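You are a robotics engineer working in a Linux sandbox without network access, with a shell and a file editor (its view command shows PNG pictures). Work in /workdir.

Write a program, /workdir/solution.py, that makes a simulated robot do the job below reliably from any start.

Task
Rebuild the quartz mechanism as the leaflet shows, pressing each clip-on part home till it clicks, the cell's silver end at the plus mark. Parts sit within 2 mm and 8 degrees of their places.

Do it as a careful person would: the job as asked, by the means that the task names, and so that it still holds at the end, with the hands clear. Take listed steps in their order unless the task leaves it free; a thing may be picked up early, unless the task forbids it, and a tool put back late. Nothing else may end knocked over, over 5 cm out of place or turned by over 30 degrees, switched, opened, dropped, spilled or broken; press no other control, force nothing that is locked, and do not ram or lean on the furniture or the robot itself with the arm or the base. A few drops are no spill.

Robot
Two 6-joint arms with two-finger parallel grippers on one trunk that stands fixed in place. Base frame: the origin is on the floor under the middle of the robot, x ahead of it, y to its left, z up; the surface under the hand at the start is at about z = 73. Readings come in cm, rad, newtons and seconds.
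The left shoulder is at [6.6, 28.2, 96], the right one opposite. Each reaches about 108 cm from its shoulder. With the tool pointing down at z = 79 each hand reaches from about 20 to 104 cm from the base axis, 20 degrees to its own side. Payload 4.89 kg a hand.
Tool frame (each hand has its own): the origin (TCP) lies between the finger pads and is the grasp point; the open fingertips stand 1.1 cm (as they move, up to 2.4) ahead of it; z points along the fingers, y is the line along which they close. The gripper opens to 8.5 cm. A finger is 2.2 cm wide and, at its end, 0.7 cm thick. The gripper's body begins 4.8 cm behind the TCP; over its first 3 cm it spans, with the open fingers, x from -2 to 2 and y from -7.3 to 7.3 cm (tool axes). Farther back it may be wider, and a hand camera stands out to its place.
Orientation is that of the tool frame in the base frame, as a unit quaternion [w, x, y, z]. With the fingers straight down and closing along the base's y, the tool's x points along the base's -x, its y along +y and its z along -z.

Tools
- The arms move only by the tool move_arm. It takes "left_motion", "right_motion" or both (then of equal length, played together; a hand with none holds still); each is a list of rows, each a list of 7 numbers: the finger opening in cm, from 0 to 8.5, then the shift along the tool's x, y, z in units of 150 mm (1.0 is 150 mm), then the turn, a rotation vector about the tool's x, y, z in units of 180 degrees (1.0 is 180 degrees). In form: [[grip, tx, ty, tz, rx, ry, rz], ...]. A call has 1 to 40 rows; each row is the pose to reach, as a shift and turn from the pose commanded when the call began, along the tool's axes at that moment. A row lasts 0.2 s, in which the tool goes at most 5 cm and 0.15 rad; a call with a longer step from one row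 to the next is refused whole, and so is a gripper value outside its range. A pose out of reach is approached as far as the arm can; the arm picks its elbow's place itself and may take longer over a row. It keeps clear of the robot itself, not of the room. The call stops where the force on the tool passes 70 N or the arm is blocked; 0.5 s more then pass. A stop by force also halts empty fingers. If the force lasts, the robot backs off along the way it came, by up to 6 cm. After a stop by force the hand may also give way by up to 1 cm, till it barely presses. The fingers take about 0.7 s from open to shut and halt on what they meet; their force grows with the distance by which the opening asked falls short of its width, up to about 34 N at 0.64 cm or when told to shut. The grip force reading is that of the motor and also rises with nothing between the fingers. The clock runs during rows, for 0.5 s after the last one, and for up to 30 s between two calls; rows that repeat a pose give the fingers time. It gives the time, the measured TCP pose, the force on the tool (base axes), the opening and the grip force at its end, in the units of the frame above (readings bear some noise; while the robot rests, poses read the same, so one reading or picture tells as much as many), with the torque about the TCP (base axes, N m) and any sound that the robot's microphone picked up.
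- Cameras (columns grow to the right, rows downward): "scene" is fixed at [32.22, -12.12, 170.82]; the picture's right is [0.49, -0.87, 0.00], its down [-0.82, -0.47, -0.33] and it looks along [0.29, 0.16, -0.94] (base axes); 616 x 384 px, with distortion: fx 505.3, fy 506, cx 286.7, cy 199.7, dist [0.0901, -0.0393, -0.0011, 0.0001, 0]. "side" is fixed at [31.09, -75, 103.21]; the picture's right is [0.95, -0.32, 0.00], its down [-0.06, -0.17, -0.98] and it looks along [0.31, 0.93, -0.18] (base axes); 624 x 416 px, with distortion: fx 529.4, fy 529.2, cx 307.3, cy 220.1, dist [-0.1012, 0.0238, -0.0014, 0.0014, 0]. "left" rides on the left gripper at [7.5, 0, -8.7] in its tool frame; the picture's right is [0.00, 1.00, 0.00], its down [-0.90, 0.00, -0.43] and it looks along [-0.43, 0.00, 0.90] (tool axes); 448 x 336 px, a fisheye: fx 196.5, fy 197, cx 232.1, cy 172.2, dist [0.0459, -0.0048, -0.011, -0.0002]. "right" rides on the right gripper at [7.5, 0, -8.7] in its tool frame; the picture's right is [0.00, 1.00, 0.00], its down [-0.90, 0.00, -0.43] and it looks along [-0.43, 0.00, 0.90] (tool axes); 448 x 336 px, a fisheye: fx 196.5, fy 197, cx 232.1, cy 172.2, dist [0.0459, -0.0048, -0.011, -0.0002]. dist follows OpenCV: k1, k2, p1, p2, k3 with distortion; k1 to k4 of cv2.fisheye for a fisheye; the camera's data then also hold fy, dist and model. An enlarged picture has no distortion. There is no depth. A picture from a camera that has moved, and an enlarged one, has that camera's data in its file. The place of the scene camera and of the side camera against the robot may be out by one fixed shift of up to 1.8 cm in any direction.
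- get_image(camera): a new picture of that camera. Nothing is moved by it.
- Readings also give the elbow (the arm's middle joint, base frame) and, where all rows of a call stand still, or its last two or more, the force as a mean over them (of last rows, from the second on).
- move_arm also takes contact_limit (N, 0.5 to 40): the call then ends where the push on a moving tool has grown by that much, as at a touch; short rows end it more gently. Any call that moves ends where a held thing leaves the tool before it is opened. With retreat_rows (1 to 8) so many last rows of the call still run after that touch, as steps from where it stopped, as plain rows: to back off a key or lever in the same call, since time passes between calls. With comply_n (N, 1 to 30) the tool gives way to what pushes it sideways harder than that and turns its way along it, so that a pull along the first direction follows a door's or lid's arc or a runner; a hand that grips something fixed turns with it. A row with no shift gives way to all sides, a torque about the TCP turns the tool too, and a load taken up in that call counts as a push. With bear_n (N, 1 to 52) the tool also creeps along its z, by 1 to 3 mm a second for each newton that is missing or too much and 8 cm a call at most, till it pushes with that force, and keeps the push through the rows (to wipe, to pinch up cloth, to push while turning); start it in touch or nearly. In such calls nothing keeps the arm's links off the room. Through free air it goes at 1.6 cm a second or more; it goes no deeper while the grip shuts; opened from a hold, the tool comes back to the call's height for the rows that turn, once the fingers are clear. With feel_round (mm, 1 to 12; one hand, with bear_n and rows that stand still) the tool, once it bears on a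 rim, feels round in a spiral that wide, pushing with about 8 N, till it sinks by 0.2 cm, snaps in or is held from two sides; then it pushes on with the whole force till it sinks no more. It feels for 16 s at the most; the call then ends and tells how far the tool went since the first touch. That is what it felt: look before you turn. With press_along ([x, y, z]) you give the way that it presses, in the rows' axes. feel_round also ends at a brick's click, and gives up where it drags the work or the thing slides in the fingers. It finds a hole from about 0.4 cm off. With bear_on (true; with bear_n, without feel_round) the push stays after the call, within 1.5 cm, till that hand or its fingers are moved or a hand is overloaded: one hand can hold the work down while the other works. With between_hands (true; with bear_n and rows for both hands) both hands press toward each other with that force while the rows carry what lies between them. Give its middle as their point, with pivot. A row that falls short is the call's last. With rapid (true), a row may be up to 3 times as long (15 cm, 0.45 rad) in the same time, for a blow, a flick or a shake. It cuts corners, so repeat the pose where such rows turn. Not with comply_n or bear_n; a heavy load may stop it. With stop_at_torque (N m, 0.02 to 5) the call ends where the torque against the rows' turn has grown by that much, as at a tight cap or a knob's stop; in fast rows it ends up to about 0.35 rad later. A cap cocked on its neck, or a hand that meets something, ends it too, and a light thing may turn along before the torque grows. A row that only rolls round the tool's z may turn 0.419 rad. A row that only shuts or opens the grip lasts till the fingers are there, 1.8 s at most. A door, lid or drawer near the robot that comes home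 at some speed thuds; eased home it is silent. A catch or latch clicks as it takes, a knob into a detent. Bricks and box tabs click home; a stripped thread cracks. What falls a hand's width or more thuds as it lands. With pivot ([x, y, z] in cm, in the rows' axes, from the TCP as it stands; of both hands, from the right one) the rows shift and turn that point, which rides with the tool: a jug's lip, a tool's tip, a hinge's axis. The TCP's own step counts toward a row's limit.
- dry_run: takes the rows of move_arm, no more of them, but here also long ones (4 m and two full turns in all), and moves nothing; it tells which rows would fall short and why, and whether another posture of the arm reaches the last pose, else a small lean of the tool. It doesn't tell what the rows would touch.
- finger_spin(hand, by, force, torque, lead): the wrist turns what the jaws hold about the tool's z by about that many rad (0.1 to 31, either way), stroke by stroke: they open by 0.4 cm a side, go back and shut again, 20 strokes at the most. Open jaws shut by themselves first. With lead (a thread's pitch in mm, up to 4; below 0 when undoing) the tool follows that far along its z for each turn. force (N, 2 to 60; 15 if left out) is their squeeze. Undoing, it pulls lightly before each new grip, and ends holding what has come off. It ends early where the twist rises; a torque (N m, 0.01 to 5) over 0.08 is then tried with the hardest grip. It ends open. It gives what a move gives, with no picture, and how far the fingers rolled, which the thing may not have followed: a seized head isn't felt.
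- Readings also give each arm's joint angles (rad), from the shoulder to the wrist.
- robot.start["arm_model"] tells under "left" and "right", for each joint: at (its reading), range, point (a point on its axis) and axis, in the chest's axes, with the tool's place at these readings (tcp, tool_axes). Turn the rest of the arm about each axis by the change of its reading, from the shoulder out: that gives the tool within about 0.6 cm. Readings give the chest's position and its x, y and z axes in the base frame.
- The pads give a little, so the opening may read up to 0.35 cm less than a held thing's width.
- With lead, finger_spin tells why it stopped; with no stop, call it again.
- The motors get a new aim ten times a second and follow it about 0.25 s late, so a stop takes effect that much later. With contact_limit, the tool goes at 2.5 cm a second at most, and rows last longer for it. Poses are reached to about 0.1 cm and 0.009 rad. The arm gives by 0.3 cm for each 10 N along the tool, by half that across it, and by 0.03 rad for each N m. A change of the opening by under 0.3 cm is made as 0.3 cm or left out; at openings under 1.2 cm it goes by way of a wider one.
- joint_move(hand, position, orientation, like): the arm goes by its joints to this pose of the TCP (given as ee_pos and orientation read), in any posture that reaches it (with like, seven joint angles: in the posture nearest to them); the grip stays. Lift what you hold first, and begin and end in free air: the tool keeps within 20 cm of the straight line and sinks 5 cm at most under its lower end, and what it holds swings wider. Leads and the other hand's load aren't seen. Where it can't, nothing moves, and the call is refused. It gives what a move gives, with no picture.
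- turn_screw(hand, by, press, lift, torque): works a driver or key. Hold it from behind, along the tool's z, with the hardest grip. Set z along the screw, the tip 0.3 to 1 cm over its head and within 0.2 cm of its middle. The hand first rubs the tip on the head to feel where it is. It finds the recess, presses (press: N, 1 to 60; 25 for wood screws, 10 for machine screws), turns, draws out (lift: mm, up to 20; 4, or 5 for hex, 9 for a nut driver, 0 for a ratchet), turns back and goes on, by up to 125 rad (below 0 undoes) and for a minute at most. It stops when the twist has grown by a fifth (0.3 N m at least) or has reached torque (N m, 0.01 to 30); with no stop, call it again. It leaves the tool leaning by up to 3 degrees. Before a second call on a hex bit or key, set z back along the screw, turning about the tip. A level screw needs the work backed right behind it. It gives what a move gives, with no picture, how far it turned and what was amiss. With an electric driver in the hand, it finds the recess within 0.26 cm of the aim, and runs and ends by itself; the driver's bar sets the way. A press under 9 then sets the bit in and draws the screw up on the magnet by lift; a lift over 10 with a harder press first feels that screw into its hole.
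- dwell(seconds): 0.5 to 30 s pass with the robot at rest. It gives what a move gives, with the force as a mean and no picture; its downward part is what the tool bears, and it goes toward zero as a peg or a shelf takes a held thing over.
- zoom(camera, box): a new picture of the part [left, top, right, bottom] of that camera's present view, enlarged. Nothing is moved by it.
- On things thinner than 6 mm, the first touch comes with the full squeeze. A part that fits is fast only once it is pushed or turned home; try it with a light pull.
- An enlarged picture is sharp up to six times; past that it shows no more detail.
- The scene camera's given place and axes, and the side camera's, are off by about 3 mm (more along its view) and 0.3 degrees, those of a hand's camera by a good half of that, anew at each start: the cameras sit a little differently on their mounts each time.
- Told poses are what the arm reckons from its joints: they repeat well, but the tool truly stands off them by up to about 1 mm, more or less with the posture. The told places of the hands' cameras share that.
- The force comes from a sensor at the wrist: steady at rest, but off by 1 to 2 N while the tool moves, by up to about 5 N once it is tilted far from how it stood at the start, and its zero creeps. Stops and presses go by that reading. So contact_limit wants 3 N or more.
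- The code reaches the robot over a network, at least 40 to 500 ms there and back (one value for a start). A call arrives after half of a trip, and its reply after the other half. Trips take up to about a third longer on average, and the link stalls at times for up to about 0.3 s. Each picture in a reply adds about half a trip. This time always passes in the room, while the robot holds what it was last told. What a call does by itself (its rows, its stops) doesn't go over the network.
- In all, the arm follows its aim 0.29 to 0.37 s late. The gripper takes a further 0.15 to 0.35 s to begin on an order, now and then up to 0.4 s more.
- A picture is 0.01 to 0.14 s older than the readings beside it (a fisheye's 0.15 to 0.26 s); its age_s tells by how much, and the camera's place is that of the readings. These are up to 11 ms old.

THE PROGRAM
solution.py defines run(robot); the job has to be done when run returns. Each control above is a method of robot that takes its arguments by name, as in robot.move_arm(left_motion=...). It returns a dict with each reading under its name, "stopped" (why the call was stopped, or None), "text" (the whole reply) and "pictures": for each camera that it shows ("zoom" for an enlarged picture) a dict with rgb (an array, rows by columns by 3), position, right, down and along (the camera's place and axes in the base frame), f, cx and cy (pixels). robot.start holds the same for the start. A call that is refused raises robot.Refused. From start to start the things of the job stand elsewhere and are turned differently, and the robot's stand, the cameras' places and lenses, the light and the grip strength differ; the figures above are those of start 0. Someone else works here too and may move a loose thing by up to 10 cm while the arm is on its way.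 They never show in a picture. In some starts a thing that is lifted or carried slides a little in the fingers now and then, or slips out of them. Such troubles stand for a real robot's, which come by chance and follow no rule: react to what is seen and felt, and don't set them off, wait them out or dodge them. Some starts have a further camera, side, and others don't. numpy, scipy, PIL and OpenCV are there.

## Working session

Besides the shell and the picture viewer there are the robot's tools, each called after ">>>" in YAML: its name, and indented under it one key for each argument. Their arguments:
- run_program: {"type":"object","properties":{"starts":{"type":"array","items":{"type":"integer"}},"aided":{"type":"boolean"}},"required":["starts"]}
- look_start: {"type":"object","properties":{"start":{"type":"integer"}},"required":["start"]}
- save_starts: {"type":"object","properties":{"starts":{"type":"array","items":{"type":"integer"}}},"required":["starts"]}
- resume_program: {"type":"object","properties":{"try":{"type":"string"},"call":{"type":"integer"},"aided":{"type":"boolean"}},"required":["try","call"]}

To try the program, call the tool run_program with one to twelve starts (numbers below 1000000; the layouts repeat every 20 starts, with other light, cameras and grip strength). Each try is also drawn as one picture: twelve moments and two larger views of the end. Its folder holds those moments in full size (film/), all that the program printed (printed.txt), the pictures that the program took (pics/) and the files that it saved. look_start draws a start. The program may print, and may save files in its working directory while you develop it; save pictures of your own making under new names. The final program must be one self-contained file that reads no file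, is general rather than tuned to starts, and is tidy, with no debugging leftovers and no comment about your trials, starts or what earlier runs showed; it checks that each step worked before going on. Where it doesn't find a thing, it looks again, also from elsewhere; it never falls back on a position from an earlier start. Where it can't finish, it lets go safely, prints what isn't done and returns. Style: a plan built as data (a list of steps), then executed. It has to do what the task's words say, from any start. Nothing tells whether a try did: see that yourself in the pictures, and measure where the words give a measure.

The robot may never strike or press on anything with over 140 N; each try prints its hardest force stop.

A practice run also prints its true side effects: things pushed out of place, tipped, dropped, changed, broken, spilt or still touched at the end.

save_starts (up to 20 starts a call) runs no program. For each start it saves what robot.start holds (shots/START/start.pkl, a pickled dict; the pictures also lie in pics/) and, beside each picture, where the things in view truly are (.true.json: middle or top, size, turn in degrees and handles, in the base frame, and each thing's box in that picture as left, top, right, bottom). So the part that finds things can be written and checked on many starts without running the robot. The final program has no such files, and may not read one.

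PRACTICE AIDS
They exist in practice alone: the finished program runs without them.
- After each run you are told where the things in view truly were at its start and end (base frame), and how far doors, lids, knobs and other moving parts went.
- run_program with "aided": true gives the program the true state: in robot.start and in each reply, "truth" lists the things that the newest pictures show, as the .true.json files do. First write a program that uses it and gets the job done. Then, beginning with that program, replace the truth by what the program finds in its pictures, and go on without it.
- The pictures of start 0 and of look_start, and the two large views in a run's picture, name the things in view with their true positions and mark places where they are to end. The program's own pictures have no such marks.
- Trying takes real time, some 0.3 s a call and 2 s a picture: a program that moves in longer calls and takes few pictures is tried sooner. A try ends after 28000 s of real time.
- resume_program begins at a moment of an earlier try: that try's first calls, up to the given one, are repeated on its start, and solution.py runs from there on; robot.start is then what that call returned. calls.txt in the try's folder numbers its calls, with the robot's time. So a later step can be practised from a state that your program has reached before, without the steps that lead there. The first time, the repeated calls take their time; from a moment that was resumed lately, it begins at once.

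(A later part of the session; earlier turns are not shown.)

```bash
cd /workdir && cat src/head.py src/d_hand.py src/e_parts.py src/h_grasping.py
```

```text
"""Rebuilds the quartz mechanism, part by part, in the order of its leaflet.

The hand cameras find the parts by colour, then measure them by fitting edge models: where each
lies, how it sits in the fingers and where its seat is. The last millimetres go by feel.
"""

import re
from collections import Counter, namedtuple
from itertools import product

import cv2
import numpy as np
from numpy.linalg import inv, norm
from scipy.spatial import ConvexHull, KDTree
from scipy.spatial.transform import Rotation
# ---------------------------------------------------------------- one arm and its camera

TABLE, SHOULDER = 73.0, 96.0


class Trouble(Exception):
    """A step that did not work out."""


def camera_pose(picture):
    axes = np.column_stack([picture["right"], picture["down"], picture["along"]])
    return twist(picture["position"], Rotation.from_matrix(axes).as_rotvec())


class Hand:
    """Poses are those of the upright hand frame: `at` as measured, `aim` as commanded."""

    def __init__(self, robot, side):
        self.robot, self.side, self.sign = robot, side, 1 if side == "left" else -1
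        self.grip, self.idle, self.clicked = 8.5, np.zeros(3), False
        self.read(robot.start)
        self.aim = self.at
        self.lens = robot.start["pictures"][side]
        self.mount = inv(self.at) @ camera_pose(self.lens)
        self.pivot = np.array(robot.start["arm_model"][side]["point"][0][:2])

    def read(self, reply):
        w, x, y, z = reply[self.side + "_orientation"]
        self.at = twist(reply[self.side + "_ee_pos"], Rotation.from_quat([x, y, z, w]).as_rotvec()) @ UPRIGHT
        self.gap = max(reply[self.side + "_finger_gap"], 0.0)
        self.force = np.array(reply.get(self.side + "_mean force", reply[self.side + "_contact_force"])) - self.idle

    def send(self, poses, **options):
        """One call through these poses. Tells why it was stopped, if it was."""
        steps = [untwist(UPRIGHT @ inv(self.aim) @ T @ UPRIGHT) for T in poses]
        rows = [[float(v) for v in (self.grip, *step[:3] / 15, *step[3:] / np.pi)] for step in steps]
        reply = self.robot.move_arm(**{self.side + "_motion": rows}, **options)
        self.read(reply)
        for sound in re.findall("snap|click|pop", "".join(re.findall("(?m)^heard.*", reply["text"].lower()))):
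            self.clicked = sound != "pop"
        self.aim = self.at if reply["stopped"] else poses[-1]
        return reply["stopped"]

    def posture(self, T):
        """The wrist's turn at a pose, from the middle of its range, and its first joint as seen from the shoulder."""
        x, y, z = carry(T, (0, 0, 24.2)) - (*self.pivot, SHOULDER)
        pan = np.arctan2(y, x) + self.sign * np.arcsin(min(13.4 / np.hypot(x, y), 1))
        c, s = np.cos(pan), np.sin(pan)
        link = unit(np.array([[0, 0, c], [0, 0, s], [-c, -s, 0]]) @ T[:3, 2])
        joint = (x, y, z) - 10 * link
        return np.arctan2(link @ T[:3, 1], -link @ T[:3, 0]), (joint[:2] @ (c, s), joint[2])

    def twist_of(self, T):
        return self.posture(T)[0]

    def reaches(self, T):
        """Whether the arm can come to a pose along the hand's axis, with its wrist well over the table."""
        (turn, (_, height)), (_, joint) = self.posture(T), self.posture(T @ pose(z=7))
        return abs(turn) < 2.93 and np.hypot(*joint) < 80.5 and SHOULDER + height > TABLE + 9

    def line(self, start, end, step=4.5):
        """Poses along a straight line; the wrist turns through the middle of its range."""
        turn = wrap(yaw_of(end) - yaw_of(start))
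        if abs(turn) > 0.3 or norm(end[:3, 3] - start[:3, 3]) > 6:
            turn += 2 * np.pi * np.round((self.twist_of(end) - self.twist_of(start) - turn) / (2 * np.pi))
        shift = end[:3, 3] - start[:3, 3]
        lean = untwist(inv(start) @ pose(yaw=-turn) @ end)[3:]
        count = int(np.ceil(max(norm(shift) / step, (abs(turn) + norm(lean)) / 0.145, 1)))
        poses = []
        for share in np.arange(1, count + 1) / count:
            T = pose(yaw=share * turn) @ start @ twist(turn=share * lean)
            T[:3, 3] = start[:3, 3] + share * shift
            poses.append(T)
        return poses

    def go(self, *stations, grip=None, step=4.5, rest=0):
        """Through free air by way of these poses. At a rest the readings are taken as the truth."""
        self.grip = self.grip if grip is None else grip
        poses = [self.aim]
        for T in stations:
            poses += self.line(poses[-1], T, step) if not np.allclose(T, poses[-1]) else []
        poses = (poses[1:] or poses) + poses[-1:] * rest
        while poses:
            turned = [norm(untwist(inv(self.aim) @ T)[3:]) > 2.8 for T in poses[:40]] + [True]
            batch, poses = poses[:turned.index(True)], poses[turned.index(True):]
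            stopped = self.send(batch)
            if stopped or norm(self.at[:3, 3] - batch[-1][:3, 3]) > 0.8:
                self.aim = self.at
                raise Trouble(stopped or f"the {self.side} arm fell short")
        if rest:
            miss = untwist(inv(self.aim) @ self.at)
            trust = 1.0 if norm(miss[:3]) > 0.17 else 0.5
            self.aim = self.aim @ twist(trust * miss[:3], trust * miss[3:])
            self.idle, self.force = self.idle + self.force, np.zeros(3)

    def settle(self, T, within=0.08, **options):
        """To a pose in free air, once more if the arm comes to rest too far from it."""
        for _ in range(3):
            self.go(T, rest=2, **options)
            if norm(self.at[:3, 3] - T[:3, 3]) <= within:
                return

    def lower(self, T, limit=4.0):
        """Slowly to a pose, or till it touches. Tells whether it did."""
        return self.send(self.line(self.aim, T, 0.45), contact_limit=limit)

    def rise(self, height, rest=0):
        """Straight up, slowly at first."""
        slowly = self.line(self.aim, pose(z=0.6) @ self.aim, 0.3)
        self.go(*slowly, pose(z=height) @ self.aim, step=2.0, rest=rest)

    def bear(self, force):
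        """Leans on what it touches with about this force."""
        for _ in range(3):
            if self.force[2] < force - 1.5:
                self.send([pose(z=(self.force[2] - force) / 28) @ self.aim] * 3)

    def press(self, force):
        """Down in small steps till a click, or till the push reaches this force. Then it eases off."""
        start = self.at[2, 3]
        for _ in range(int(force / 5) + 3):
            if self.clicked or self.force[2] > force or self.at[2, 3] < start - 0.6:
                break
            if self.send([twist((*(0.012 * self.force[:2]), -0.25)) @ self.aim] * 3):
                break
        self.send(self.line(self.aim, twist(self.at[:3, 3] - self.aim[:3, 3] + (0, 0, 0.02)) @ self.aim) * 2)

    def fingers(self, grip):
        self.grip = grip
        self.send([self.aim] * 2)

    def let_go(self):
        """Opens just enough to leave a thing where it is."""
        held = self.gap
        for more in (0.4, 0.7, 1.2):
            self.fingers(min(max(held + more, 0.25 + more), 8.5))
            if self.gap > held + 0.15:
                return
        raise Trouble(f"the {self.side} hand did not open")

    def holds(self, width):
        return self.grip == 0 and max(width - 0.36, 0.06) < self.gap < width + 0.16

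    def pixels(self, points):
        """Where points in the base frame lie in the whole fisheye picture."""
        seen, k = carry(inv(self.at @ self.mount), points), self.lens["dist"]
        off = norm(seen[..., :2], axis=-1, keepdims=True) + 1e-9
        angle = np.arctan2(off, seen[..., 2:])
        bent = angle * np.polyval([*k[::-1], 1], angle ** 2)
        return seen[..., :2] / off * bent * (self.lens["f"], self.lens["fy"]) + (self.lens["cx"], self.lens["cy"])

    def look(self, point, radius):
        """An enlarged picture of what lies within radius of the point."""
        size = np.array(self.lens["rgb"].shape[1::-1])
        distance = norm(np.asarray(point) - (self.at @ self.mount)[:3, 3])
        half = np.clip(self.lens["f"] * np.arctan(radius / distance), 30, 110)
        middle = np.clip(self.pixels(point), half, size - half)
        reply = self.robot.zoom(camera=self.side, box=[float(v) for v in (*middle - half, *middle + half)])
        view = View(reply["pictures"]["zoom"], self.at @ self.mount, [(finger_shape(self.gap), self.at)])
        view.finger_row = view.project(carry(self.at, (PAD_HALF + 0.1, 0, -0.1 - tip_depth(self.gap))))[1]
        return view

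    def calibrate(self):
        """Finds the camera's true place on its mount from the pads it sees. Tells whether it did."""
        view = self.look(carry(self.at, (0, 0, -0.8)), 2.3)
        view.shades = []
        way = unit(self.at[:3, 3] - view.eye)
        starts = [twist(far * way) @ self.at for far in np.arange(-1.2, 1.3, 0.2)]
        fits = [fit(pad_lines(self.gap + error), start.pose, [view], [0.5] * 3 + [0.003] * 3,
                    reaches=(8, 6, 4, 3, 2, 2), prior=self.at)
                for start in search(pad_lines(self.gap), starts, view, 1.2, slack=2)[:2]
                for error in np.arange(-0.08, 0.085, 0.01)]
        enough = max(best_of(fits).support - 0.03, 0.85)
        offsets = [untwist(inv(self.at) @ found.pose) for found in fits if found.support > enough]
        if offsets:
            self.mount = inv(twist(*np.mean(offsets, axis=0).reshape(2, 3))) @ self.mount
        return bool(offsets)
# ---------------------------------------------------------------- how each part is held and seated

def tips(x, y, z, heading, pitch=0.0, roll=0.0):
    """A place for the point between the fingertips; heading is the camera's side, in degrees."""
    return pose(x, y, z, np.radians(heading)) @ twist(turn=np.radians([roll, pitch, 0]))


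def hand_at(fingertips, gap):
    return fingertips @ pose(z=tip_depth(gap))


# seat: its place in the housing. grip: the fingertips in its own frame. width: between the pads.
# entry: how far over its seat it first meets its pins or slot. teeth: how many a round part has.
# push: where shut fingers can press it. clips: whether it clicks home. drop: how far over its seat
# it is let go. hang: how it turns between the pads. backed: the housing has to be held against it.
Part = namedtuple("Part", "seat grip width entry teeth push clips drop hang backed",
                  defaults=(None, None, False, 0.03, np.eye(4), False))


def gear(name, heading, teeth, hub):
    x, y, z = ARBORS[name]
    return Part(pose(x, y, z), tips(0, 0, hub, heading), 0.56, (3.4 if name == "green gear" else 1.8) - z, teeth)


def contact(side):
    return Part(pose(side * 2.692, 3.351), tips(0, 0.3, 1.36, -90), 0.128, 0.485, clips=True,
                push=tips(side * 0.33, 0, 1.8, -90), hang=about((0, 0, 1.55), (0, -side * 0.085, 0)))


PARTS = {
    "stator plate": Part(pose(-3.9, -1.475), tips(0, 1.2, 0.195, -90, 25), 0.96, 0.81, drop=0.62),
    "rotor": gear("rotor", -50, 0, 0.68),
    "copper coil": Part(pose(-3.9, -1.475, 0.145), tips(0, 0.6, 0.45, -90), 1.0, 0.67),
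    "circuit card": Part(pose(-0.7, 0.661), tips(2.15, 0, 0.85, 180), 0.166, 0.485, clips=True,
                         push=tips(0, 0.4, 1.85, 180)),
    "white gear": gear("white gear", -128, 40, 0.55),
    "yellow gear": gear("yellow gear", -52, 46, 0.55),
    "blue gear": gear("blue gear", -58, 43, 0.52),
    "green gear": gear("green gear", -160, 26, 0.28),
    "red gear": gear("red gear", -60, 49, 0.28),
    "bridge plate": Part(pose(*BRIDGE_MIDDLE, 1.935), tips(0.6, -1.2, -0.4, -90), 7.6, 0.43, clips=True,
                         push=tips(0.4, -0.2, 0.296, -90)),
    "silver contact": contact(-1),
    "gold contact": contact(1),
    "smoky cover": Part(pose(0, -1.8, RIM), tips(0, 0, 0.7, 0), 5.88, 0.71, clips=True, push=tips(0, 0, 2.1, -90)),
    "hanger plate": Part(pose(0, 5.397), tips(0, 0.8, -0.55, -90), 3.0, 0.6, clips=True, backed=True,
                         push=tips(0, 1.05, 0.135, -90)),
    "setting wheel": Part(pose(2.9, -0.337, 2.62), tips(0, 0, 0.2, -90), 1.5, 0.78, teeth=0, clips=True,
                          push=tips(0, 0, 1.13, -90)),
    "red cell": Part(pose(0, 3.351, 0.6), tips(0, 0, 0.2, 0), 1.44, 0.9, clips=True, push=tips(0, 0, 1.44, -90)),
}
LOOSE = ["red cell", "yellow gear", "white gear", "setting wheel", "rotor", "smoky cover"]


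def phases(name, T):
    """The pose, turned through the ways in which a gear's teeth may stand."""
    teeth = PARTS[name].teeth
    return [T @ pose(yaw=2 * np.pi * k / 5 / teeth) for k in range(5)] if teeth else [T]
# ---------------------------------------------------------------- grasps for a part that lies anyhow

Pinch = namedtuple("Pinch", "frame width patch")
# pose: the hand's. held: the part's pose in it. way: where the hand comes from. usual: the part can
# be fitted from this grip. grounded: the pads slide on what it lies on. erects: they stand it up.
Grasp = namedtuple("Grasp", "merit pose held width opening way usual grounded erects", defaults=(True, False, False))

Laying = namedtuple("Laying", "cost pose propped")

# The parts that are propped up to be gripped anew, and what in them points up then: slot plates lean
# on the edge of their board, flat plates lie on their blocks.
LEANING = np.array([(0, 0.22, 0.975), (0, -0.22, 0.975)])
PROPPED = {"circuit card": LEANING, "silver contact": LEANING[:, (1, 0, 2)], "gold contact": LEANING[:, (1, 0, 2)],
           "bridge plate": [UP], "hanger plate": [UP]}
CORNER_PITCH, CORNER_FORCE = 0.35, 9.0  # a thin plate is pinched by the corners of the pads, pressed on the table
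LEANS = np.array([twist(turn=(0, pitch, 0)) @ twist(turn=(roll, 0, 0))
                  for pitch in np.radians(range(-66, 43, 6)) for roll in np.radians(range(-42, 43, 6))])


def pinch(axis, *spans, T=np.eye(4)):
    """A block of a part, to be pinched across one of its axes; the patch is where the pads can touch it."""
    middle, k = np.mean(spans, axis=1), "xyz".index(axis)
    patch = lattice(*spans[:k], (middle[k],) * 2, *spans[k + 1:], step=0.06)
    turn = {"x": (0, 0, np.pi / 2), "y": (0, 0, 0), "z": (np.pi / 2, 0, 0)}[axis]
    return Pinch(T @ twist(middle, turn), np.ptp(spans[k]), carry(T, patch))


def across(r, z0, z1):
    return pinch("y", (0, 0), (-r, r), (z0, z1))


def gear_pinches(name):
    r, hub = radius_of(name), SHAPES[name][1]
    return [across(0.28, hub.z0, hub.z1), across(r, 0, 0.135), pinch("z", (-r, r), (-0.2, 0.2), (0, 0.135))]


CONTACT_PINCHES = [pinch("x", (-0.064, 0.064), (-0.6, 0.6), (0.18, 1.8)),
                   pinch("y", (-0.064, 0.064), (-0.6, 0.6), (0.4, 1.55)),
                   pinch("z", (-0.02, 0.02), (-0.5, 0.5), (0, 1.8))]

# The first pinch of each part is that of its usual grip.
PINCHES = {
    **{name: gear_pinches(name) for name in PARTS if "gear" in name},
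    "stator plate": [pinch("x", (-0.48, 0.48), (0, 1.9), (0, 0.145)), pinch("x", (-0.48, 1.94), (-1.9, -0.2), (0, 0.145)),
                     pinch("y", (0.5, 1.9), (-1.906, -0.148), (0, 0.145)), pinch("z", (-0.45, 0.45), (-1.9, 1.9), (0, 0.145))],
    "rotor": [across(0.28, 0.5, 1.85), across(0.453, 0, 0.184), pinch("z", (-0.15, 0.15), (-0.15, 0.15), (0, 1.85))],
    "copper coil": [pinch("x", (-0.5, 0.5), (-1.1, 1.1), (0.5, 1.0)), pinch("y", (-0.45, 0.45), (-1.917, 1.917), (0, 0.148)),
                    pinch("z", (-0.3, 0.3), (-1.1, 1.1), (0, 1.248))],
    "circuit card": [pinch("y", (0.8, 1.9), (-0.083, 0.083), (0.2, 1.9)), pinch("y", (-1.9, 0), (-0.083, 0.083), (0.2, 1.9)),
                     pinch("x", (-1.9, 1.9), (-0.083, 0.083), (0.4, 1.65)), pinch("z", (-1.8, 1.8), (-0.02, 0.02), (0, 1.9))],
    "bridge plate": [pinch("x", (-3.2, 4.4), (-1.6, -0.8), (0, 0.266)), pinch("y", (-0.6, 0.2), (-1.0, 2.35), (0, 0.266)),
                     pinch("y", (-0.7, 0.5), (-0.68, 0.68), (0, 0.266), T=pose(3.1, -1.3, 0, -0.68))],
    "silver contact": CONTACT_PINCHES,
    "gold contact": CONTACT_PINCHES,
    "smoky cover": [pinch("y", (-4.5, 4.5), (-2.94, 2.94), (0.9, 2.05))],
    "hanger plate": [pinch("x", (-1.5, 1.5), (-0.4, 1.4), (0, 0.135)), pinch("y", (-0.7, 0.7), (-0.5, 2.5), (0, 0.135)),
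                     pinch("z", (-1.5, 1.5), (-0.5, 2.0), (0, 0.135))],
    "setting wheel": [across(0.75, 0, 1.03), pinch("z", (-0.3, 0.3), (-0.3, 0.3), (0, 1.13))],
    "red cell": [pinch("y", (-2.2, 2.2), (-0.72, 0.72), (0.72, 0.72))],
}


def spins(name):
    """The turns that leave a part as it is."""
    if name == "red cell":
        return [about((0, 0, 0.72), (turn, 0, 0)) for turn in np.radians(range(0, 360, 10))]
    step = 15 if PARTS[name].teeth is not None else 180 if name == "copper coil" else 360
    return [pose(yaw=turn) for turn in np.radians(range(0, 360, step))]


def usual_grips(name):
    """Places for the fingertips, in the part's frame, from which it can be fitted."""
    part = PARTS[name]
    if part.teeth is not None:
        return [part.grip, pose(z=max(SHAPES[name][-1].z1 - 0.6 - part.grip[2, 3], 0)) @ part.grip]
    return [part.grip, part.grip @ pose(yaw=np.pi)] if name in ("red cell", "smoky cover") else [part.grip]


def lowest_tips(points, fingertips, width, opening):
    """How far along their axis the fingertips stand when the hand first comes near one of the points."""
    x, y, z = carry(inv(fingertips), points).T
    y = np.abs(y)
    return max(np.max(z[(x > back - 0.06) & (x < front + 0.06) & (y > near + 0.04) & (y < far + 0.08)], initial=-9) - low
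               for back, front, near, far, low, _ in hand_blocks(width, opening)) - tip_depth(width)


def usual_ways(name):
    """Ways to come at a part so that it can be fitted: (fingertips in its frame, pinch)."""
    leans = {"stator plate": (0, 10)}.get(name, (0, 10, -10))
    return [(grip @ twist(turn=(0, lean, 0)), PINCHES[name][0])
            for grip, lean in product(usual_grips(name), np.radians(leans))]


def other_ways(name):
    ways = []
    for block, side, lean in product(PINCHES[name], (0, np.pi), np.radians(range(0, 360, 12))):
        T = block.frame @ pose(yaw=side) @ twist(turn=(0, lean, 0))
        x = carry(inv(T), block.patch)[:, 0]
        ways += [(T @ pose(aside), block) for aside in np.arange(x.min() - 0.8, x.max() + 0.9, 0.32)]
    return ways


def grasps(name, T, others, hand, usual):
    """The grasps for a part at this pose among the points of other things."""
    points = np.vstack([surface(ALL_ROUND[name], T, 0.12), others])
    for spin, (grip, block) in product(spins(name), usual_ways(name) if usual else other_ways(name)):
        fingertips = T @ spin @ grip
        if fingertips[2, 2] < 0.66 or fingertips[2, 0] < -0.6 or not hand.reaches(hand_at(fingertips, 0)):
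            continue
        x, _, z = carry(inv(grip), block.patch).T
        x, z = x[np.abs(x) < PAD_HALF - 0.03], z[np.abs(x) < PAD_HALF - 0.03]
        for opening in (min(block.width + more, 8.5) for more in (0.9, 0.5)) if len(x) else ():
            lowest = lowest_tips(points, fingertips, block.width, opening)
            wanted = [0] if usual else z.max() - np.array([0.45, 0.8, 1.3])
            for level in set(np.maximum(wanted, lowest + 0.08)):
                grounded = level < lowest + 0.1 and z.max() - level < 0.3
                level = lowest if grounded else level
                bite, gripped = z.max() - level, np.column_stack([x, z])[z > level]
                if bite > (0.04 if abs(fingertips[2, 0]) > CORNER_PITCH else 0.42 if name in SLOTS else 0.22):
                    merit = (2 * min(bite, 0.6) + 0.5 * min(norm(np.ptp(gripped, axis=0)), 1) + fingertips[2, 2]
                             + 0.6 * (opening - block.width) + 0.5 * min(level - lowest, 0.3))
                    grip_at = hand_at(grip @ pose(z=level), block.width)
                    yield Grasp(merit, T @ spin @ grip_at, inv(grip_at), block.width, opening, fingertips[:3, 2],
                                usual, grounded)


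def erecting_grasps(name, T, others, hand):
    """A slot plate that leans steeply stands up on its foot between the pads."""
    part, standing = PARTS[name], plumbed(T, T[:3, 2], T[:3, 3])
    fingertips = standing @ pose(z=-part.grip[2, 3]) @ part.grip
    top = carry(inv(fingertips) @ T, (0, 0, 1.85))
    if name in SLOTS and T[2, 2] > 0.7 and abs(top[0] - carry(inv(fingertips), T[:3, 3])[0]) < 0.25:
        for opening in 2 * abs(top[1]) + np.array([1.0, 0.6]):
            level = max(lowest_tips(others, fingertips, part.width, opening) + 0.1, 0.5)
            P = hand_at(fingertips @ pose(z=level), part.width)
            if top[2] - level > 0.25 and hand.reaches(P):
                yield Grasp(3 + opening - level, P, inv(P) @ standing, part.width, opening, UP, erects=True)


def laying(name, held, width):
    """The lean and height over its rest at which a hand leaves a part best."""
    corners = np.vstack([list(product((back, front), (-far, far), (low, high)))
                         for back, front, _, far, low, high in hand_blocks(width, width + 1.2)])
    ups = LEANS[:, 2, :3]
    hand_low = (corners @ ups.T).min(axis=0) - 0.1
    part_low = (cloud_of(name, held) @ ups.T).min(axis=0)
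    stances = [(up, 4, 0.0, True) for up in PROPPED.get(name, [])]
    stances += [(unit(up * (1, 1, 0)), 0.3, 0.7, False) for up in PROPPED[name]] if name in SLOTS else [(UP, 1, 0.5, False)]
    found = []
    for up, weight, extra, propped in stances:
        tilt = np.arccos((ups @ held[:3, :3] @ up).clip(-1, 1))
        costs = extra + weight * tilt + (0.5 + propped) * (part_low - hand_low).clip(0) + 0.15 * (1 - ups[:, 2])
        best = costs.argmin()
        found.append(Laying(costs[best], pose(z=-min(hand_low[best], part_low[best])) @ LEANS[best], propped))
    return min(found, key=lambda way: way.cost)


def choose_grasp(name, T, others, hand, failed):
    """A grasp from which a part can be fitted, or else the one from which it can best be laid upright."""
    def merit(grasp):
        again = sum(norm(untwist(inv(old.pose) @ grasp.pose)) < 0.4 for old in failed)
        return grasp.merit - 0.7 * again - (0 if grasp.usual else 2 * laying(name, grasp.held, grasp.width).cost)

    usual = [*grasps(name, T, others, hand, True), *erecting_grasps(name, T, others, hand)]
    return max(usual or grasps(name, T, others, hand, False), key=merit, default=None)


def choose_drag(name, T, others, hand):
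    """How shut fingers can draw a part into the open: the hand's pose on it and the shift, or None."""
    own = surface(ALL_ROUND[name], T, 0.12)
    middle, found = own.mean(axis=0), []
    top = max(own[np.argsort(norm((own - middle)[:, :2], axis=1))[:40]], key=lambda point: point[2])
    others = others[others[:, 2] > cloud_of(name, T)[:, 2].min() + 0.15]
    walls = KDTree(np.vstack([others[:, :2], (0, 0)]))
    touches = [hand_at(tips(*top, heading, pitch) @ pose(PAD_HALF * (pitch < 0)), 0)
               for heading in range(0, 360, 20) for pitch in (0, -30)]
    for angle, far in product(np.radians(range(0, 360, 15)), (1.2, 2.4, 3.6)):
        shifts = np.outer(np.arange(0, far + 0.1, 0.6), (np.cos(angle), np.sin(angle), 0))
        gaps = [walls.query((own + shift)[::3, :2])[0] for shift in shifts]
        if min(gap.min() for gap in gaps[1:]) > min(gaps[0].min(), 0.15) - 0.02:
            found.append((min(gaps[-1].min(), 1.5) + np.minimum(gaps[-1], 2.5).mean() - 0.05 * far, shifts))
    for _, shifts in sorted(found, key=lambda pair: -pair[0]):
        room, touch = max(((min(clearance(others, twist(shift) @ P, 0, 0) for shift in shifts), P)
                           for P in touches if hand.reaches(P)), key=lambda pair: pair[0], default=(0, None))
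        if room > 0.05:
            return touch, shifts[-1]
```

```bash
cd /workdir && cat src/i_work.py src/k_plan.py
```

```text
# ---------------------------------------------------------------- the work

TRAVEL, LOOKOUT = 83.4, 109.0
OVER_GEARS = 1.4  # the fingertips keep so far over the housing's floor when they set a gear in
FEELING = [(0, 0)] * 2 + [far * np.array(way) for far in (0.08, 0.16) for way in ((1, 0), (-1, 0), (0, 1), (0, -1))]


class Workshop:
    """The steps of the job. Each raises Trouble if it did not work."""

    def __init__(self, robot):
        self.hands = [Hand(robot, side) for side in ("right", "left")]
        self.scene, self.hand = Scene(), None
        self.held = self.grasp = self.home = self.backing = None
        self.before = self.source = self.astray = self.laid = None
        self.failed, self.strikes = [], 0

    # ---- getting about

    def travel(self, hand, goal, **options):
        """To a pose from above, keeping low and going round the leaflet."""
        start, end = above(hand.aim, TRAVEL), above(goal, TRAVEL)
        leaflet, back = self.scene.leaflet(), -self.scene.where["leaflet"][:3, 1]
        if clearance(leaflet, goal, 0, options.get("grip", hand.gap)) < 0.3:
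            raise Trouble("there is no room beside the leaflet")
        needed = min(2.5, *(clearance(leaflet, T, 0, 8.5) - 0.2 for T in (start, end)))
        detours = [[twist(far * back) @ T for T in ends]
                   for far in (6, 12, 20) for ends in ([start], [end], [start, end])]
        for detour in ([], *detours, [above(start, LOOKOUT), above(end, LOOKOUT)]):
            route = [start, *detour, end]
            if all(clearance(leaflet, T, 0, 8.5) > needed
                   for a, b in zip(route, route[1:]) for T in hand.line(a, b, 2.0)):
                break
        hand.go(*route, goal, step=2.0 if hand.grip == 0 else 4.5, **options)

    def park(self, hand):
        self.travel(hand, pose(42, 42 * hand.sign, 103, np.pi))

    def choose_hand(self, name):
        """Takes the arm that has to stretch least; the other one gets out of its way."""
        others = ["housing"] + ["parts board"] * (name in PROPPED and self.astray is not None)
        places = [self.scene.where[thing][:2, 3] for thing in (name, *others)]

        def stretch(hand):
            across = max(-hand.sign * places[0][1] - 20, 0)
            return max(norm(place - hand.pivot) for place in places) + 20 * across - 4 * (hand is self.hand)

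        return self.switch_to(min(self.hands, key=stretch))

    def switch_to(self, hand):
        if self.hand not in (None, hand):
            self.park(self.hand)
        self.hand = hand
        return hand

    def clear_hands(self, _=None):
        self.switch_to(None)

    # ---- looking round

    def check_cameras(self, _):
        for hand in self.hands:
            for x in (49.5, 45, 54, 41):
                hand.go(above(hand.aim, LOOKOUT), pose(x, 4 + 20 * hand.sign, LOOKOUT, np.pi), grip=2.0, rest=3)
                if hand.calibrate():
                    break

    def survey(self, wanted=None):
        """Looks over the whole bench, and again from elsewhere if something is missing."""
        self.clear_hands()
        for ahead, aside in ((0, 0), (-4, 7), (3, -5)):
            cameras = [], []
            for hand, views in zip(self.hands, cameras):
                y = 4 + hand.sign * (20 + aside)
                for x in (49.5 + ahead, 75 + ahead):
                    hand.go(above(hand.aim, LOOKOUT), pose(x, y, LOOKOUT, np.pi), grip=8.5, rest=4)
                    views += [hand.look((x + dx, y + dy, TABLE), 13.5) for dx in (-12.5, 8.5) for dy in (-11.5, 11.5)]
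                hand.go(pose(42, 42 * hand.sign, LOOKOUT, np.pi))
            missing = self.scene.read_plan(TablePlan(*cameras))
            missing = [name for name in missing if name == wanted or name not in PARTS]
            if not missing:
                return
        raise Trouble("not found: " + ", ".join(missing))

    def locate_housing(self, _):
        hand, housing = self.choose_hand("housing"), self.scene.where["housing"]
        self.travel(hand, housing @ hand_at(tips(0, 0, 7.5, -90), 8.5), grip=8.5, rest=3)
        self.scene.measure_housing([hand.look(housing[:3, 3], 8)])

    def overlook(self, hand, point):
        """One wide view of the bench from over a point."""
        self.travel(hand, pose(*point[:2], LOOKOUT, np.pi), grip=8.5, rest=4)
        return hand.look((*point[:2], TABLE), 27)

    # ---- taking a part

    def usual_grasp(self, name):
        """The best grasp from straight above for a part that waits in its place, and the room it leaves."""
        part, T, hand = PARTS[name], self.scene.where[name], self.hand
        turns = np.radians(range(0, 360, 10)) - yaw_of(T) if part.teeth is not None else [0]
        grips = [hand_at(pose(yaw=turn) @ grip, part.width) for grip in usual_grips(name) for turn in turns]
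        T = T if name == "red cell" else pose(*T[:3, 3], yaw_of(T))
        near, leaflet = self.scene.obstacles(name, self.scene.board_of.get(name)), self.scene.leaflet()
        near, pull = near[norm(near[:, :2] - T[:2, 3], axis=1) < 12], self.scene.way_off_cover(name)
        found = []
        for grip, opening in product(grips, (min(part.width + more, 8.5) for more in (1.0, 0.6))):
            P = T @ grip
            room = min(clearance(near, P, part.width, opening), clearance(leaflet, P, 0, 3) - 1, 0.6)
            wrist, firmness = abs(hand.twist_of(P)), 2 * abs(P[:3, 1] @ pull) - P[2, 3]
            merit = min(room, 4 * room - 0.6) + 0.4 * opening + firmness - 0.1 * wrist - 5 * (wrist > 2.85)
            found.append((Grasp(merit, P, inv(grip), part.width, opening, UP), room))
        return max(found, key=lambda pair: pair[0].merit)

    def planned_grasp(self, name):
        scene = self.scene
        return choose_grasp(name, scene.where[name], scene.surroundings(name), self.hand, self.failed)

    def sight(self, name):
        """Notes how the bench looks, goes over a part and measures it; surveys the bench again if it is gone."""
        scene = self.scene
        for _ in range(3):
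            if name in scene.where:
                hand, midway = self.choose_hand(name), (scene.middle(name) + scene.middle("housing")) / 2
                self.before = hand, midway, self.overlook(hand, midway)
                for higher in (0, 1.5):
                    hover = above(pose(z=2.5) @ self.usual_grasp(name)[0].pose, TABLE + 7.6)
                    self.travel(hand, pose(z=higher) @ hover, grip=8.5 if PARTS[name].width > 2 else 3.0, rest=3)
                    if scene.measure(name, hand.look(scene.middle(name), radius_of(name) + 1.5 + higher)):
                        self.source, self.failed = scene.where[name], []
                        grasp, room = self.usual_grasp(name)
                        return room < 0.05 and self.planned_grasp(name) or grasp
                scene.doubt(name)
            self.survey(name)
        raise Trouble(f"the {name} is not to be found")

    def track_down(self, name):
        """Finds a part that has gone astray, by what has changed on the bench, and measures how it lies."""
        scene, (hand, midway, before), size = self.scene, self.before, ball_of(name)[1]
        changes, found = Changes(before, self.overlook(self.switch_to(hand), midway)), []
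        changes.forget(cloud_of(name, self.source))
        places, hints = [*changes.places(size, self.astray), self.astray], [self.source, scene.seat(name)]
        if self.laid is not None:
            places, hints, self.laid = [self.astray, *places[:-1]], [self.laid], None
        for place in places:
            scene.where[name] = twist(place)
            views = self.close_views(self.choose_hand(name), place, size + 2)
            if len(views) > 1:
                T, support = locate(name, views, place, changes, hints)
                found.append(Fit(scene.settled(name, T, views), support * (0.6 + 0.4 * changes.share(cloud_of(name, T)))))
                if found[-1].support > SEEN + 0.05:
                    break
        if not found or best_of(found).support < SEEN - 0.05:
            del scene.where[name]
            self.astray = None if name in MARKS else self.astray
            raise Trouble(f"the {name} is not to be found")
        scene.where[name], self.astray = best_of(found).pose, carry(best_of(found).pose, ball_of(name)[0])
        return self.planned_grasp(name)

    def close_views(self, hand, point, radius):
        """Views of a place from three sides."""
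        views = []
        for heading in np.radians([130, 180, 230, 270, 90]):
            T = pose(*point[:2], TABLE + 9.8, heading)
            if len(views) < 3 and hand.reaches(T) and clearance(self.scene.leaflet(), T, 0, 8.5) > 0.5:
                self.travel(hand, T, grip=8.5, rest=3)
                views.append(hand.look(point, radius))
        return views

    def take(self, name):
        """A part that can't be gripped for fitting as it lies is first drawn clear or laid upright on bare wood."""
        for _ in range(6):
            if self.held is None:
                grasp = self.sight(name) if self.astray is None else self.track_down(name)
                if not grasp:
                    self.draw_clear(name)
                    continue
                self.pick(name, grasp)
            if self.grasp.usual:
                return
            self.lay_down(name)
        raise Trouble(f"the {name} does not come to lie so that it can be fitted")

    def draw_clear(self, name):
        """Shut fingers press lightly on a part and draw it along."""
        hand, scene = self.hand, self.scene
        drag = choose_drag(name, scene.where[name], scene.surroundings(name), hand)
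        if not drag:
            raise Trouble(f"there is no room to take the {name}")
        touch, shift = drag
        self.travel(hand, above(touch, TABLE + 8), grip=0)
        hand.lower(pose(z=1) @ touch)
        hand.settle(pose(z=1) @ touch, 0.1)
        hand.lower(pose(z=-0.5) @ touch, 3.0)
        pressed = pose(z=-0.12) @ hand.aim
        hand.send([pressed] * 2)
        hand.lower(twist(shift) @ pressed, 12.0)
        self.astray = self.astray + (hand.at - touch)[:3, 3]
        hand.rise(3.0)

    def reach_for(self, name, grasp):
        """Brings the open fingers round a part."""
        hand, P, way = self.hand, grasp.pose, grasp.way
        hover, ready = twist(max((TABLE + 7.6 - P[2, 3]) / way[2], 2.5) * way) @ P, twist(1.3 * way) @ P
        if norm(untwist(inv(hand.aim) @ hover) / (12, 12, 12, 1, 1, 1)) > 0.3:
            self.travel(hand, hover)
        hand.go(hover, grip=grasp.opening)
        if hover[2, 3] - ready[2, 3] > 1.6 and hand.lower(ready):
            raise Trouble(f"the way down to the {name} is blocked")
        hand.settle(ready, 0.1)
        touched = hand.lower(P)
        if touched and hand.at[2, 3] > P[2, 3] + 0.2:
            raise Trouble(f"the fingers met something over the {name}")
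        if grasp.grounded:
            if touched or hand.lower(pose(z=-0.35) @ P, 3.0):
                hand.bear(CORNER_FORCE if abs(P[2, 0]) > CORNER_PITCH else 4.0)
        elif abs(hand.at[2, 3] - P[2, 3]) > 0.08:
            hand.send([pose(z=np.clip(P[2, 3] - hand.at[2, 3], -0.2, 0.2)) @ hand.aim] * 2)

    def pick(self, name, grasp):
        part, hand, scene = PARTS[name], self.hand, self.scene
        self.astray, self.grasp, self.strikes = scene.middle(name), grasp, 0
        self.failed.append(grasp)
        self.reach_for(name, grasp)
        hand.fingers(0)
        if not hand.holds(grasp.width):
            raise Trouble(f"the fingers missed the {name}")
        held = twist(carry(inv(hand.at), grasp.pose[:3, 3]) * (1, 0, 1)) @ grasp.held
        if grasp.erects:
            hand.let_go()
            higher = pose(z=max(hand_at(held @ part.grip, part.width)[2, 3], 0))
            hand.settle(higher @ hand.at, step=0.3)
            hand.fingers(0)
            held = inv(higher) @ held
        self.draw_off_cover(name)
        self.held, hand.clicked = held @ part.hang if grasp.usual else held, False
        hand.rise(2.5)
        self.check_hold(name)
        self.stand_back()
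        scene.board_of.pop(name, None)
        del scene.where[name]

    def props(self, name, lean):
        """The hand's poses that leave a flat plate on its block, or a slot plate against the edge of the board."""
        board, P = self.scene.where["parts board"], lean @ self.held
        if name in SLOTS:
            foot, base = pose(*P[:2, 3], 0, np.arctan2(P[1, 2], P[0, 2])), SHAPES["parts board"][0]
            places = [pose(*corner, 0, np.arctan2(side[0], -side[1])) @ pose(-0.45, -along)
                      for corner, side in zip(base.outline, base.sides) for along in np.arange(2.5, norm(side) - 2)]
        else:
            foot, middle = pose(*P[:2, 3], 0, np.arctan2(-P[0, 1], P[1, 1])), PARTS[name].push[:3, 3]
            places = [pose(*BOARDS["parts board"][name]) @ about(middle, turn * UP) for turn in (0, np.pi)]
        return [board @ place @ inv(foot) @ lean for place in places]

    def lay_down(self, name):
        """Props the held part up for a new grip, or lays it on bare wood as upright as the hand can lean."""
        hand, scene, (_, midway, _), (middle, size) = self.hand, self.scene, self.before, ball_of(name)
        _, lean, propped = laying(name, self.held, self.grasp.width)
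        things = np.vstack([scene.obstacles(name), scene.leaflet()])

        def fits(T):
            return hand.reaches(T) and clearance(things, T, self.grasp.width, self.grasp.width + 1.2) > 0

        def merit(T):
            spot = carry(T @ self.held, middle)
            free = min(norm(clutter[:, :2] - spot[:2], axis=1).min() - size, 4 if poses else 7)
            far = norm(spot[:2] - midway[:2]) + 2 * max(norm(spot[:2] - hand.pivot) - 72, 0)
            return free + 3 * min(clearance(clutter, T, 0, 8.5), 2) - 0.1 * far

        poses = [T for T in self.props(name, lean) if fits(T)] if propped else []
        clutter = (things[np.abs(things[:, 2] - TABLE - 1) > 0.01] if poses else things)[::3]
        if poses:
            T = max(poses, key=merit) if name in SLOTS else poses[0]
        else:
            lean = twist(-carry(lean @ self.held, middle) * (1, 1, 0)) @ lean
            spots = [spot for spot in midway + lattice((-24, 24), (-24, 24), (0, 0), step=3)
                     if spot[0] > 38 and hand.sign * spot[1] > -12 and scene.on_bench(spot)]
            T = max(filter(hand.reaches, (pose(x, y, TABLE, heading) @ lean for x, y, _ in spots
                                          for heading in np.radians([90, 135, 180, 225, 270]))), key=merit)
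        self.travel(hand, pose(z=2.2) @ T)
        hand.settle(pose(z=0.8) @ T, 0.1)
        hand.lower(T, 3.0)
        self.laid, self.held = hand.at @ self.held, None
        self.astray = carry(self.laid, middle)
        hand.fingers(min(hand.gap + 1.2, 8.5))
        hand.go(pose(z=0.1) @ hand.aim @ pose(z=2), hand.aim @ pose(z=6), step=1.0)

    def draw_off_cover(self, name):
        """A part may be caught on the loose cover; the other hand keeps that on the bench."""
        hand, way = self.hand, self.scene.way_off_cover(name)
        if way.any():
            corners = carry(self.scene.where["smoky cover"], list(product((-3.8, 3.8), (-1.6, 1.6), [2.1])))
            self.hold_down(min(corners, key=lambda corner: corner @ way + hand.sign * corner[1]), 1.1)
            hand.go(twist(2.6 * way) @ hand.aim, step=0.2)
            if norm(hand.force[:2]) > 4:
                raise Trouble(f"the {name} is caught on the cover")

    def check_hold(self, name):
        if not self.hand.holds(self.grasp.width):
            raise Trouble(f"the {name} is not in the fingers")

    def look_in_hand(self, name):
        self.check_hold(name)
        hand = self.hand
        view = hand.look(carry(hand.at @ self.held, (0, 0, 0.4)), radius_of(name) + 1.5)
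        return view, self.scene.measure_held(name, hand, self.held, view)

    def over_bare_wood(self, name):
        """A pose near the housing in which the camera sees nothing else behind the held part."""
        hand, housing = self.hand, self.scene.where["housing"]
        T = above(self.seated_hand(name, housing), TRAVEL)
        eye, middle = (T @ hand.mount)[:3, 3], carry(T @ self.held, (0, 0, 0.6))
        leaflet, enough = self.scene.leaflet(), 1.2 * radius_of(name) + 1.6
        clutter = np.vstack([self.scene.obstacles(name), leaflet[leaflet[:, 2] < middle[2]]])
        shrink = (middle[2] - eye[2]) / (clutter[:, 2:] - eye[2])

        def merit(shift):
            room = norm(eye + (clutter - shift - eye) * shrink - middle, axis=1).min()
            return min(room, enough) - 0.04 * norm(shift) - 0.03 * norm(T[:3, 3] + shift - hand.at[:3, 3])

        shifts = [housing[:3, :3] @ shift for shift in product(range(-16, 17), range(-13, 5), [0])]
        for spot in (twist(shift) @ T for shift in sorted(shifts, key=merit, reverse=True)):
            within_reach = norm(spot[:2, 3] - hand.pivot) < 84 and hand.sign * spot[1, 3] > -20
            if within_reach and clearance(leaflet, spot, 0, 8.5) > 2.5:
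                return spot
        return T

    def examine(self, name):
        """Measures how the part sits in the fingers."""
        self.travel(self.hand, self.over_bare_wood(name), rest=3)
        _, found = self.look_in_hand(name)
        if found.support < SEEN - 0.1:
            raise Trouble(f"the {name} is not to be seen in the fingers")
        self.held = found.pose

    # ---- fitting it

    def seated_hand(self, name, housing):
        """The hand's pose when the part that it holds is home."""
        part, held = PARTS[name], self.held
        if part.teeth is not None:
            held = held @ pose(yaw=-yaw_of(held) - yaw_of(part.grip))
        return housing @ part.seat @ inv(held)

    def line_up(self, name):
        """Brings the part just over its seat. If it seems to have slid on the way, it is examined anew."""
        part, hand, scene = PARTS[name], self.hand, self.scene
        hover = max(part.entry + 0.5, {"stator plate": 2.6, "rotor": 2.6, "smoky cover": 3.2}.get(name, 0))
        for again in (True, False):
            self.travel(hand, pose(z=hover) @ self.seated_hand(name, scene.where["housing"]), rest=3)
            view, found = self.look_in_hand(name)
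            if not again or norm((found.pose - self.held)[:3, 3]) < 0.1:
                break
            self.examine(name)
        views = [hand.look(scene.where["housing"][:3, 3], 7.5), view]
        self.home = self.seated_hand(name, scene.measure_housing(views, [(SHAPES[name], hand.at @ self.held)]))
        ready = pose(z=part.entry + 0.25) @ self.home
        if hover > part.entry + 0.8:
            hand.go(above(self.home, hand.aim[2, 3]))
            if hand.lower(ready):
                raise Trouble(f"the way down is blocked for the {name}")
        hand.settle(ready, 0.07)

    def insert(self, name):
        """Sets the part on its pins or into its slot, feeling round the place that the camera gives."""
        part, hand, home = PARTS[name], self.hand, self.home
        drop = part.drop
        if name in ARBORS:
            drop = max(drop, self.scene.where["housing"][2, 3] + OVER_GEARS + tip_depth(hand.gap) - home[2, 3])
        deepest = max(part.entry - 0.45, drop - 0.08)
        heights = [*part.entry + np.array([0.25, 0.25, 0.05, -0.1]), part.entry / 2 + deepest / 2, deepest, deepest]
        for x, y in FEELING:
            hand.send([twist(home[:3, :3] @ (x, y, 0) + (0, 0, height)) @ home for height in heights])
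            self.check_hold(name)
            if hand.clicked or hand.at[2, 3] - home[2, 3] < max(part.entry - 0.17, drop + 0.13):
                break
            hand.send([pose(z=part.entry + 0.25 - deepest) @ hand.aim])
        else:
            raise Trouble(f"the {name} does not go in")
        end = twist((*(0.012 * hand.force[:2]), drop - deepest)) @ hand.aim
        if end[2, 3] < hand.aim[2, 3] - 0.3:
            hand.lower(end, 8.0)
        else:
            hand.send([end] * 2)

    def back_up(self, name):
        """The housing is held down by its cover."""
        self.hold_down(carry(self.scene.where["housing"], (3 * self.hand.sign, -3, 2.5)), 0.25)

    def hold_down(self, point, depth):
        """The other hand, leaning to its own side, presses on the cover at this point."""
        other = next(hand for hand in self.hands if hand is not self.hand)
        touch = hand_at(tips(*point, 180, roll=35 * other.sign), 0)
        other.go(pose(z=3.4) @ touch @ pose(z=15), grip=0)
        self.backing = other
        other.go(pose(z=1.4) @ touch, step=2.5, rest=1)
        if not other.lower(pose(z=-0.3) @ touch):
            raise Trouble("the other hand does not feel the cover")
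        pressing = other.line(other.aim, pose(z=-depth) @ other.aim, 0.25)
        other.send(pressing + pressing[-1:] * 2)

    def stand_back(self, _=None):
        if self.backing:
            other, self.backing = self.backing, None
            lifted = pose(z=other.at[2, 3] - other.aim[2, 3] + 1.3) @ other.aim
            other.go(lifted, lifted @ pose(z=15))
            self.park(other)

    def press_held(self, name):
        """A thin part is kept in the fingers till it has clicked."""
        hand = self.hand
        hand.press(22 if name in SLOTS else 24)
        if name in SLOTS and not hand.clicked and hand.at[2, 3] > self.home[2, 3] + 0.22:
            raise Trouble(f"the {name} did not go home")

    def release(self, name):
        self.hand.let_go()
        self.held, self.scene.where[name] = None, self.scene.seat(name)
        self.astray = self.scene.middle(name)
        self.hand.rise(3.0)

    def press_home(self, name):
        """If it has not clicked yet, shut fingers press on its middle."""
        hand = self.hand
        if not hand.clicked:
            touch = self.scene.seat(name) @ hand_at(PARTS[name].push, 0)
            hand.go(above(hand.aim, touch[2, 3] + 3), pose(z=3) @ touch, grip=0)
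            hand.settle(pose(z=1) @ touch)
            hand.lower(pose(z=-0.3) @ touch)
            hand.press(44)
            hand.rise(3.0)
        if not hand.clicked:
            raise Trouble(f"the {name} did not click")

    def inspect(self, name):
        hand, seat = self.hand, self.scene.seat(name)
        hand.go(hand.aim, grip=8.5, rest=4)
        seen = self.scene.is_seated(name, hand.look(carry(seat, (0, 0, 0.4)), radius_of(name) + 1.5))
        if not (seen or hand.clicked):
            raise Trouble(f"the {name} is not in its seat")
        self.scene.placed.append(name)
        self.astray = None

    # ---- after trouble

    def recover(self, name):
        """Lifts the hands clear. A part that is not properly held is let go; a grip that keeps failing is given up."""
        self.stand_back()
        hand = self.hand
        if self.held is not None:
            self.astray, self.strikes = carry(hand.at @ self.held, ball_of(name)[0]), self.strikes + 1
            self.grasp = self.grasp._replace(usual=self.grasp.usual and self.strikes < 3)
            self.held = self.held if hand.holds(self.grasp.width) else None
        if hand:
            if self.held is None and hand.grip == 0:
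                hand.let_go()
            hand.rise(max(TRAVEL - hand.aim[2, 3], 1.0), rest=1)

    def put_back(self, name):
        if self.held is not None:
            self.lay_down(name)
# ---------------------------------------------------------------- the plan

Step = namedtuple("Step", "action subject")
ATTEMPTS = 8


def make_plan():
    """The steps in order. After trouble, work goes back to the first step with the same subject."""
    plan = [Step("check_cameras", "cameras"), Step("survey", "bench"), Step("locate_housing", "bench")]
    for name, part in PARTS.items():
        actions = [("take", True), ("examine", True), ("line_up", True), ("insert", True), ("back_up", part.backed),
                   ("press_held", part.clips), ("release", True), ("press_home", part.clips),
                   ("stand_back", part.backed), ("inspect", True)]
        plan += [Step(action, name) for action, needed in actions if needed]
    return plan + [Step("clear_hands", "hands")]


def run(robot):
    shop, plan, failures = Workshop(robot), make_plan(), Counter()

    def attempt(action, subject):
        try:
            getattr(shop, action)(subject)
            return True
        except (Trouble, robot.Refused) as trouble:
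            print(f"{action} ({subject}): {trouble}")
            return False

    index = 0
    while index < len(plan):
        action, subject = plan[index]
        if attempt(action, subject):
            index += 1
            continue
        failures[subject] += 1
        attempt("recover", subject)
        if failures[subject] == ATTEMPTS:
            attempt("put_back", subject)
            attempt("clear_hands", subject)
            break
        index = [step.subject for step in plan].index(subject)
    left = [name for name in PARTS if name not in shop.scene.placed]
    print("Not fitted: " + ", ".join(left) if left else "The mechanism is rebuilt.")
```

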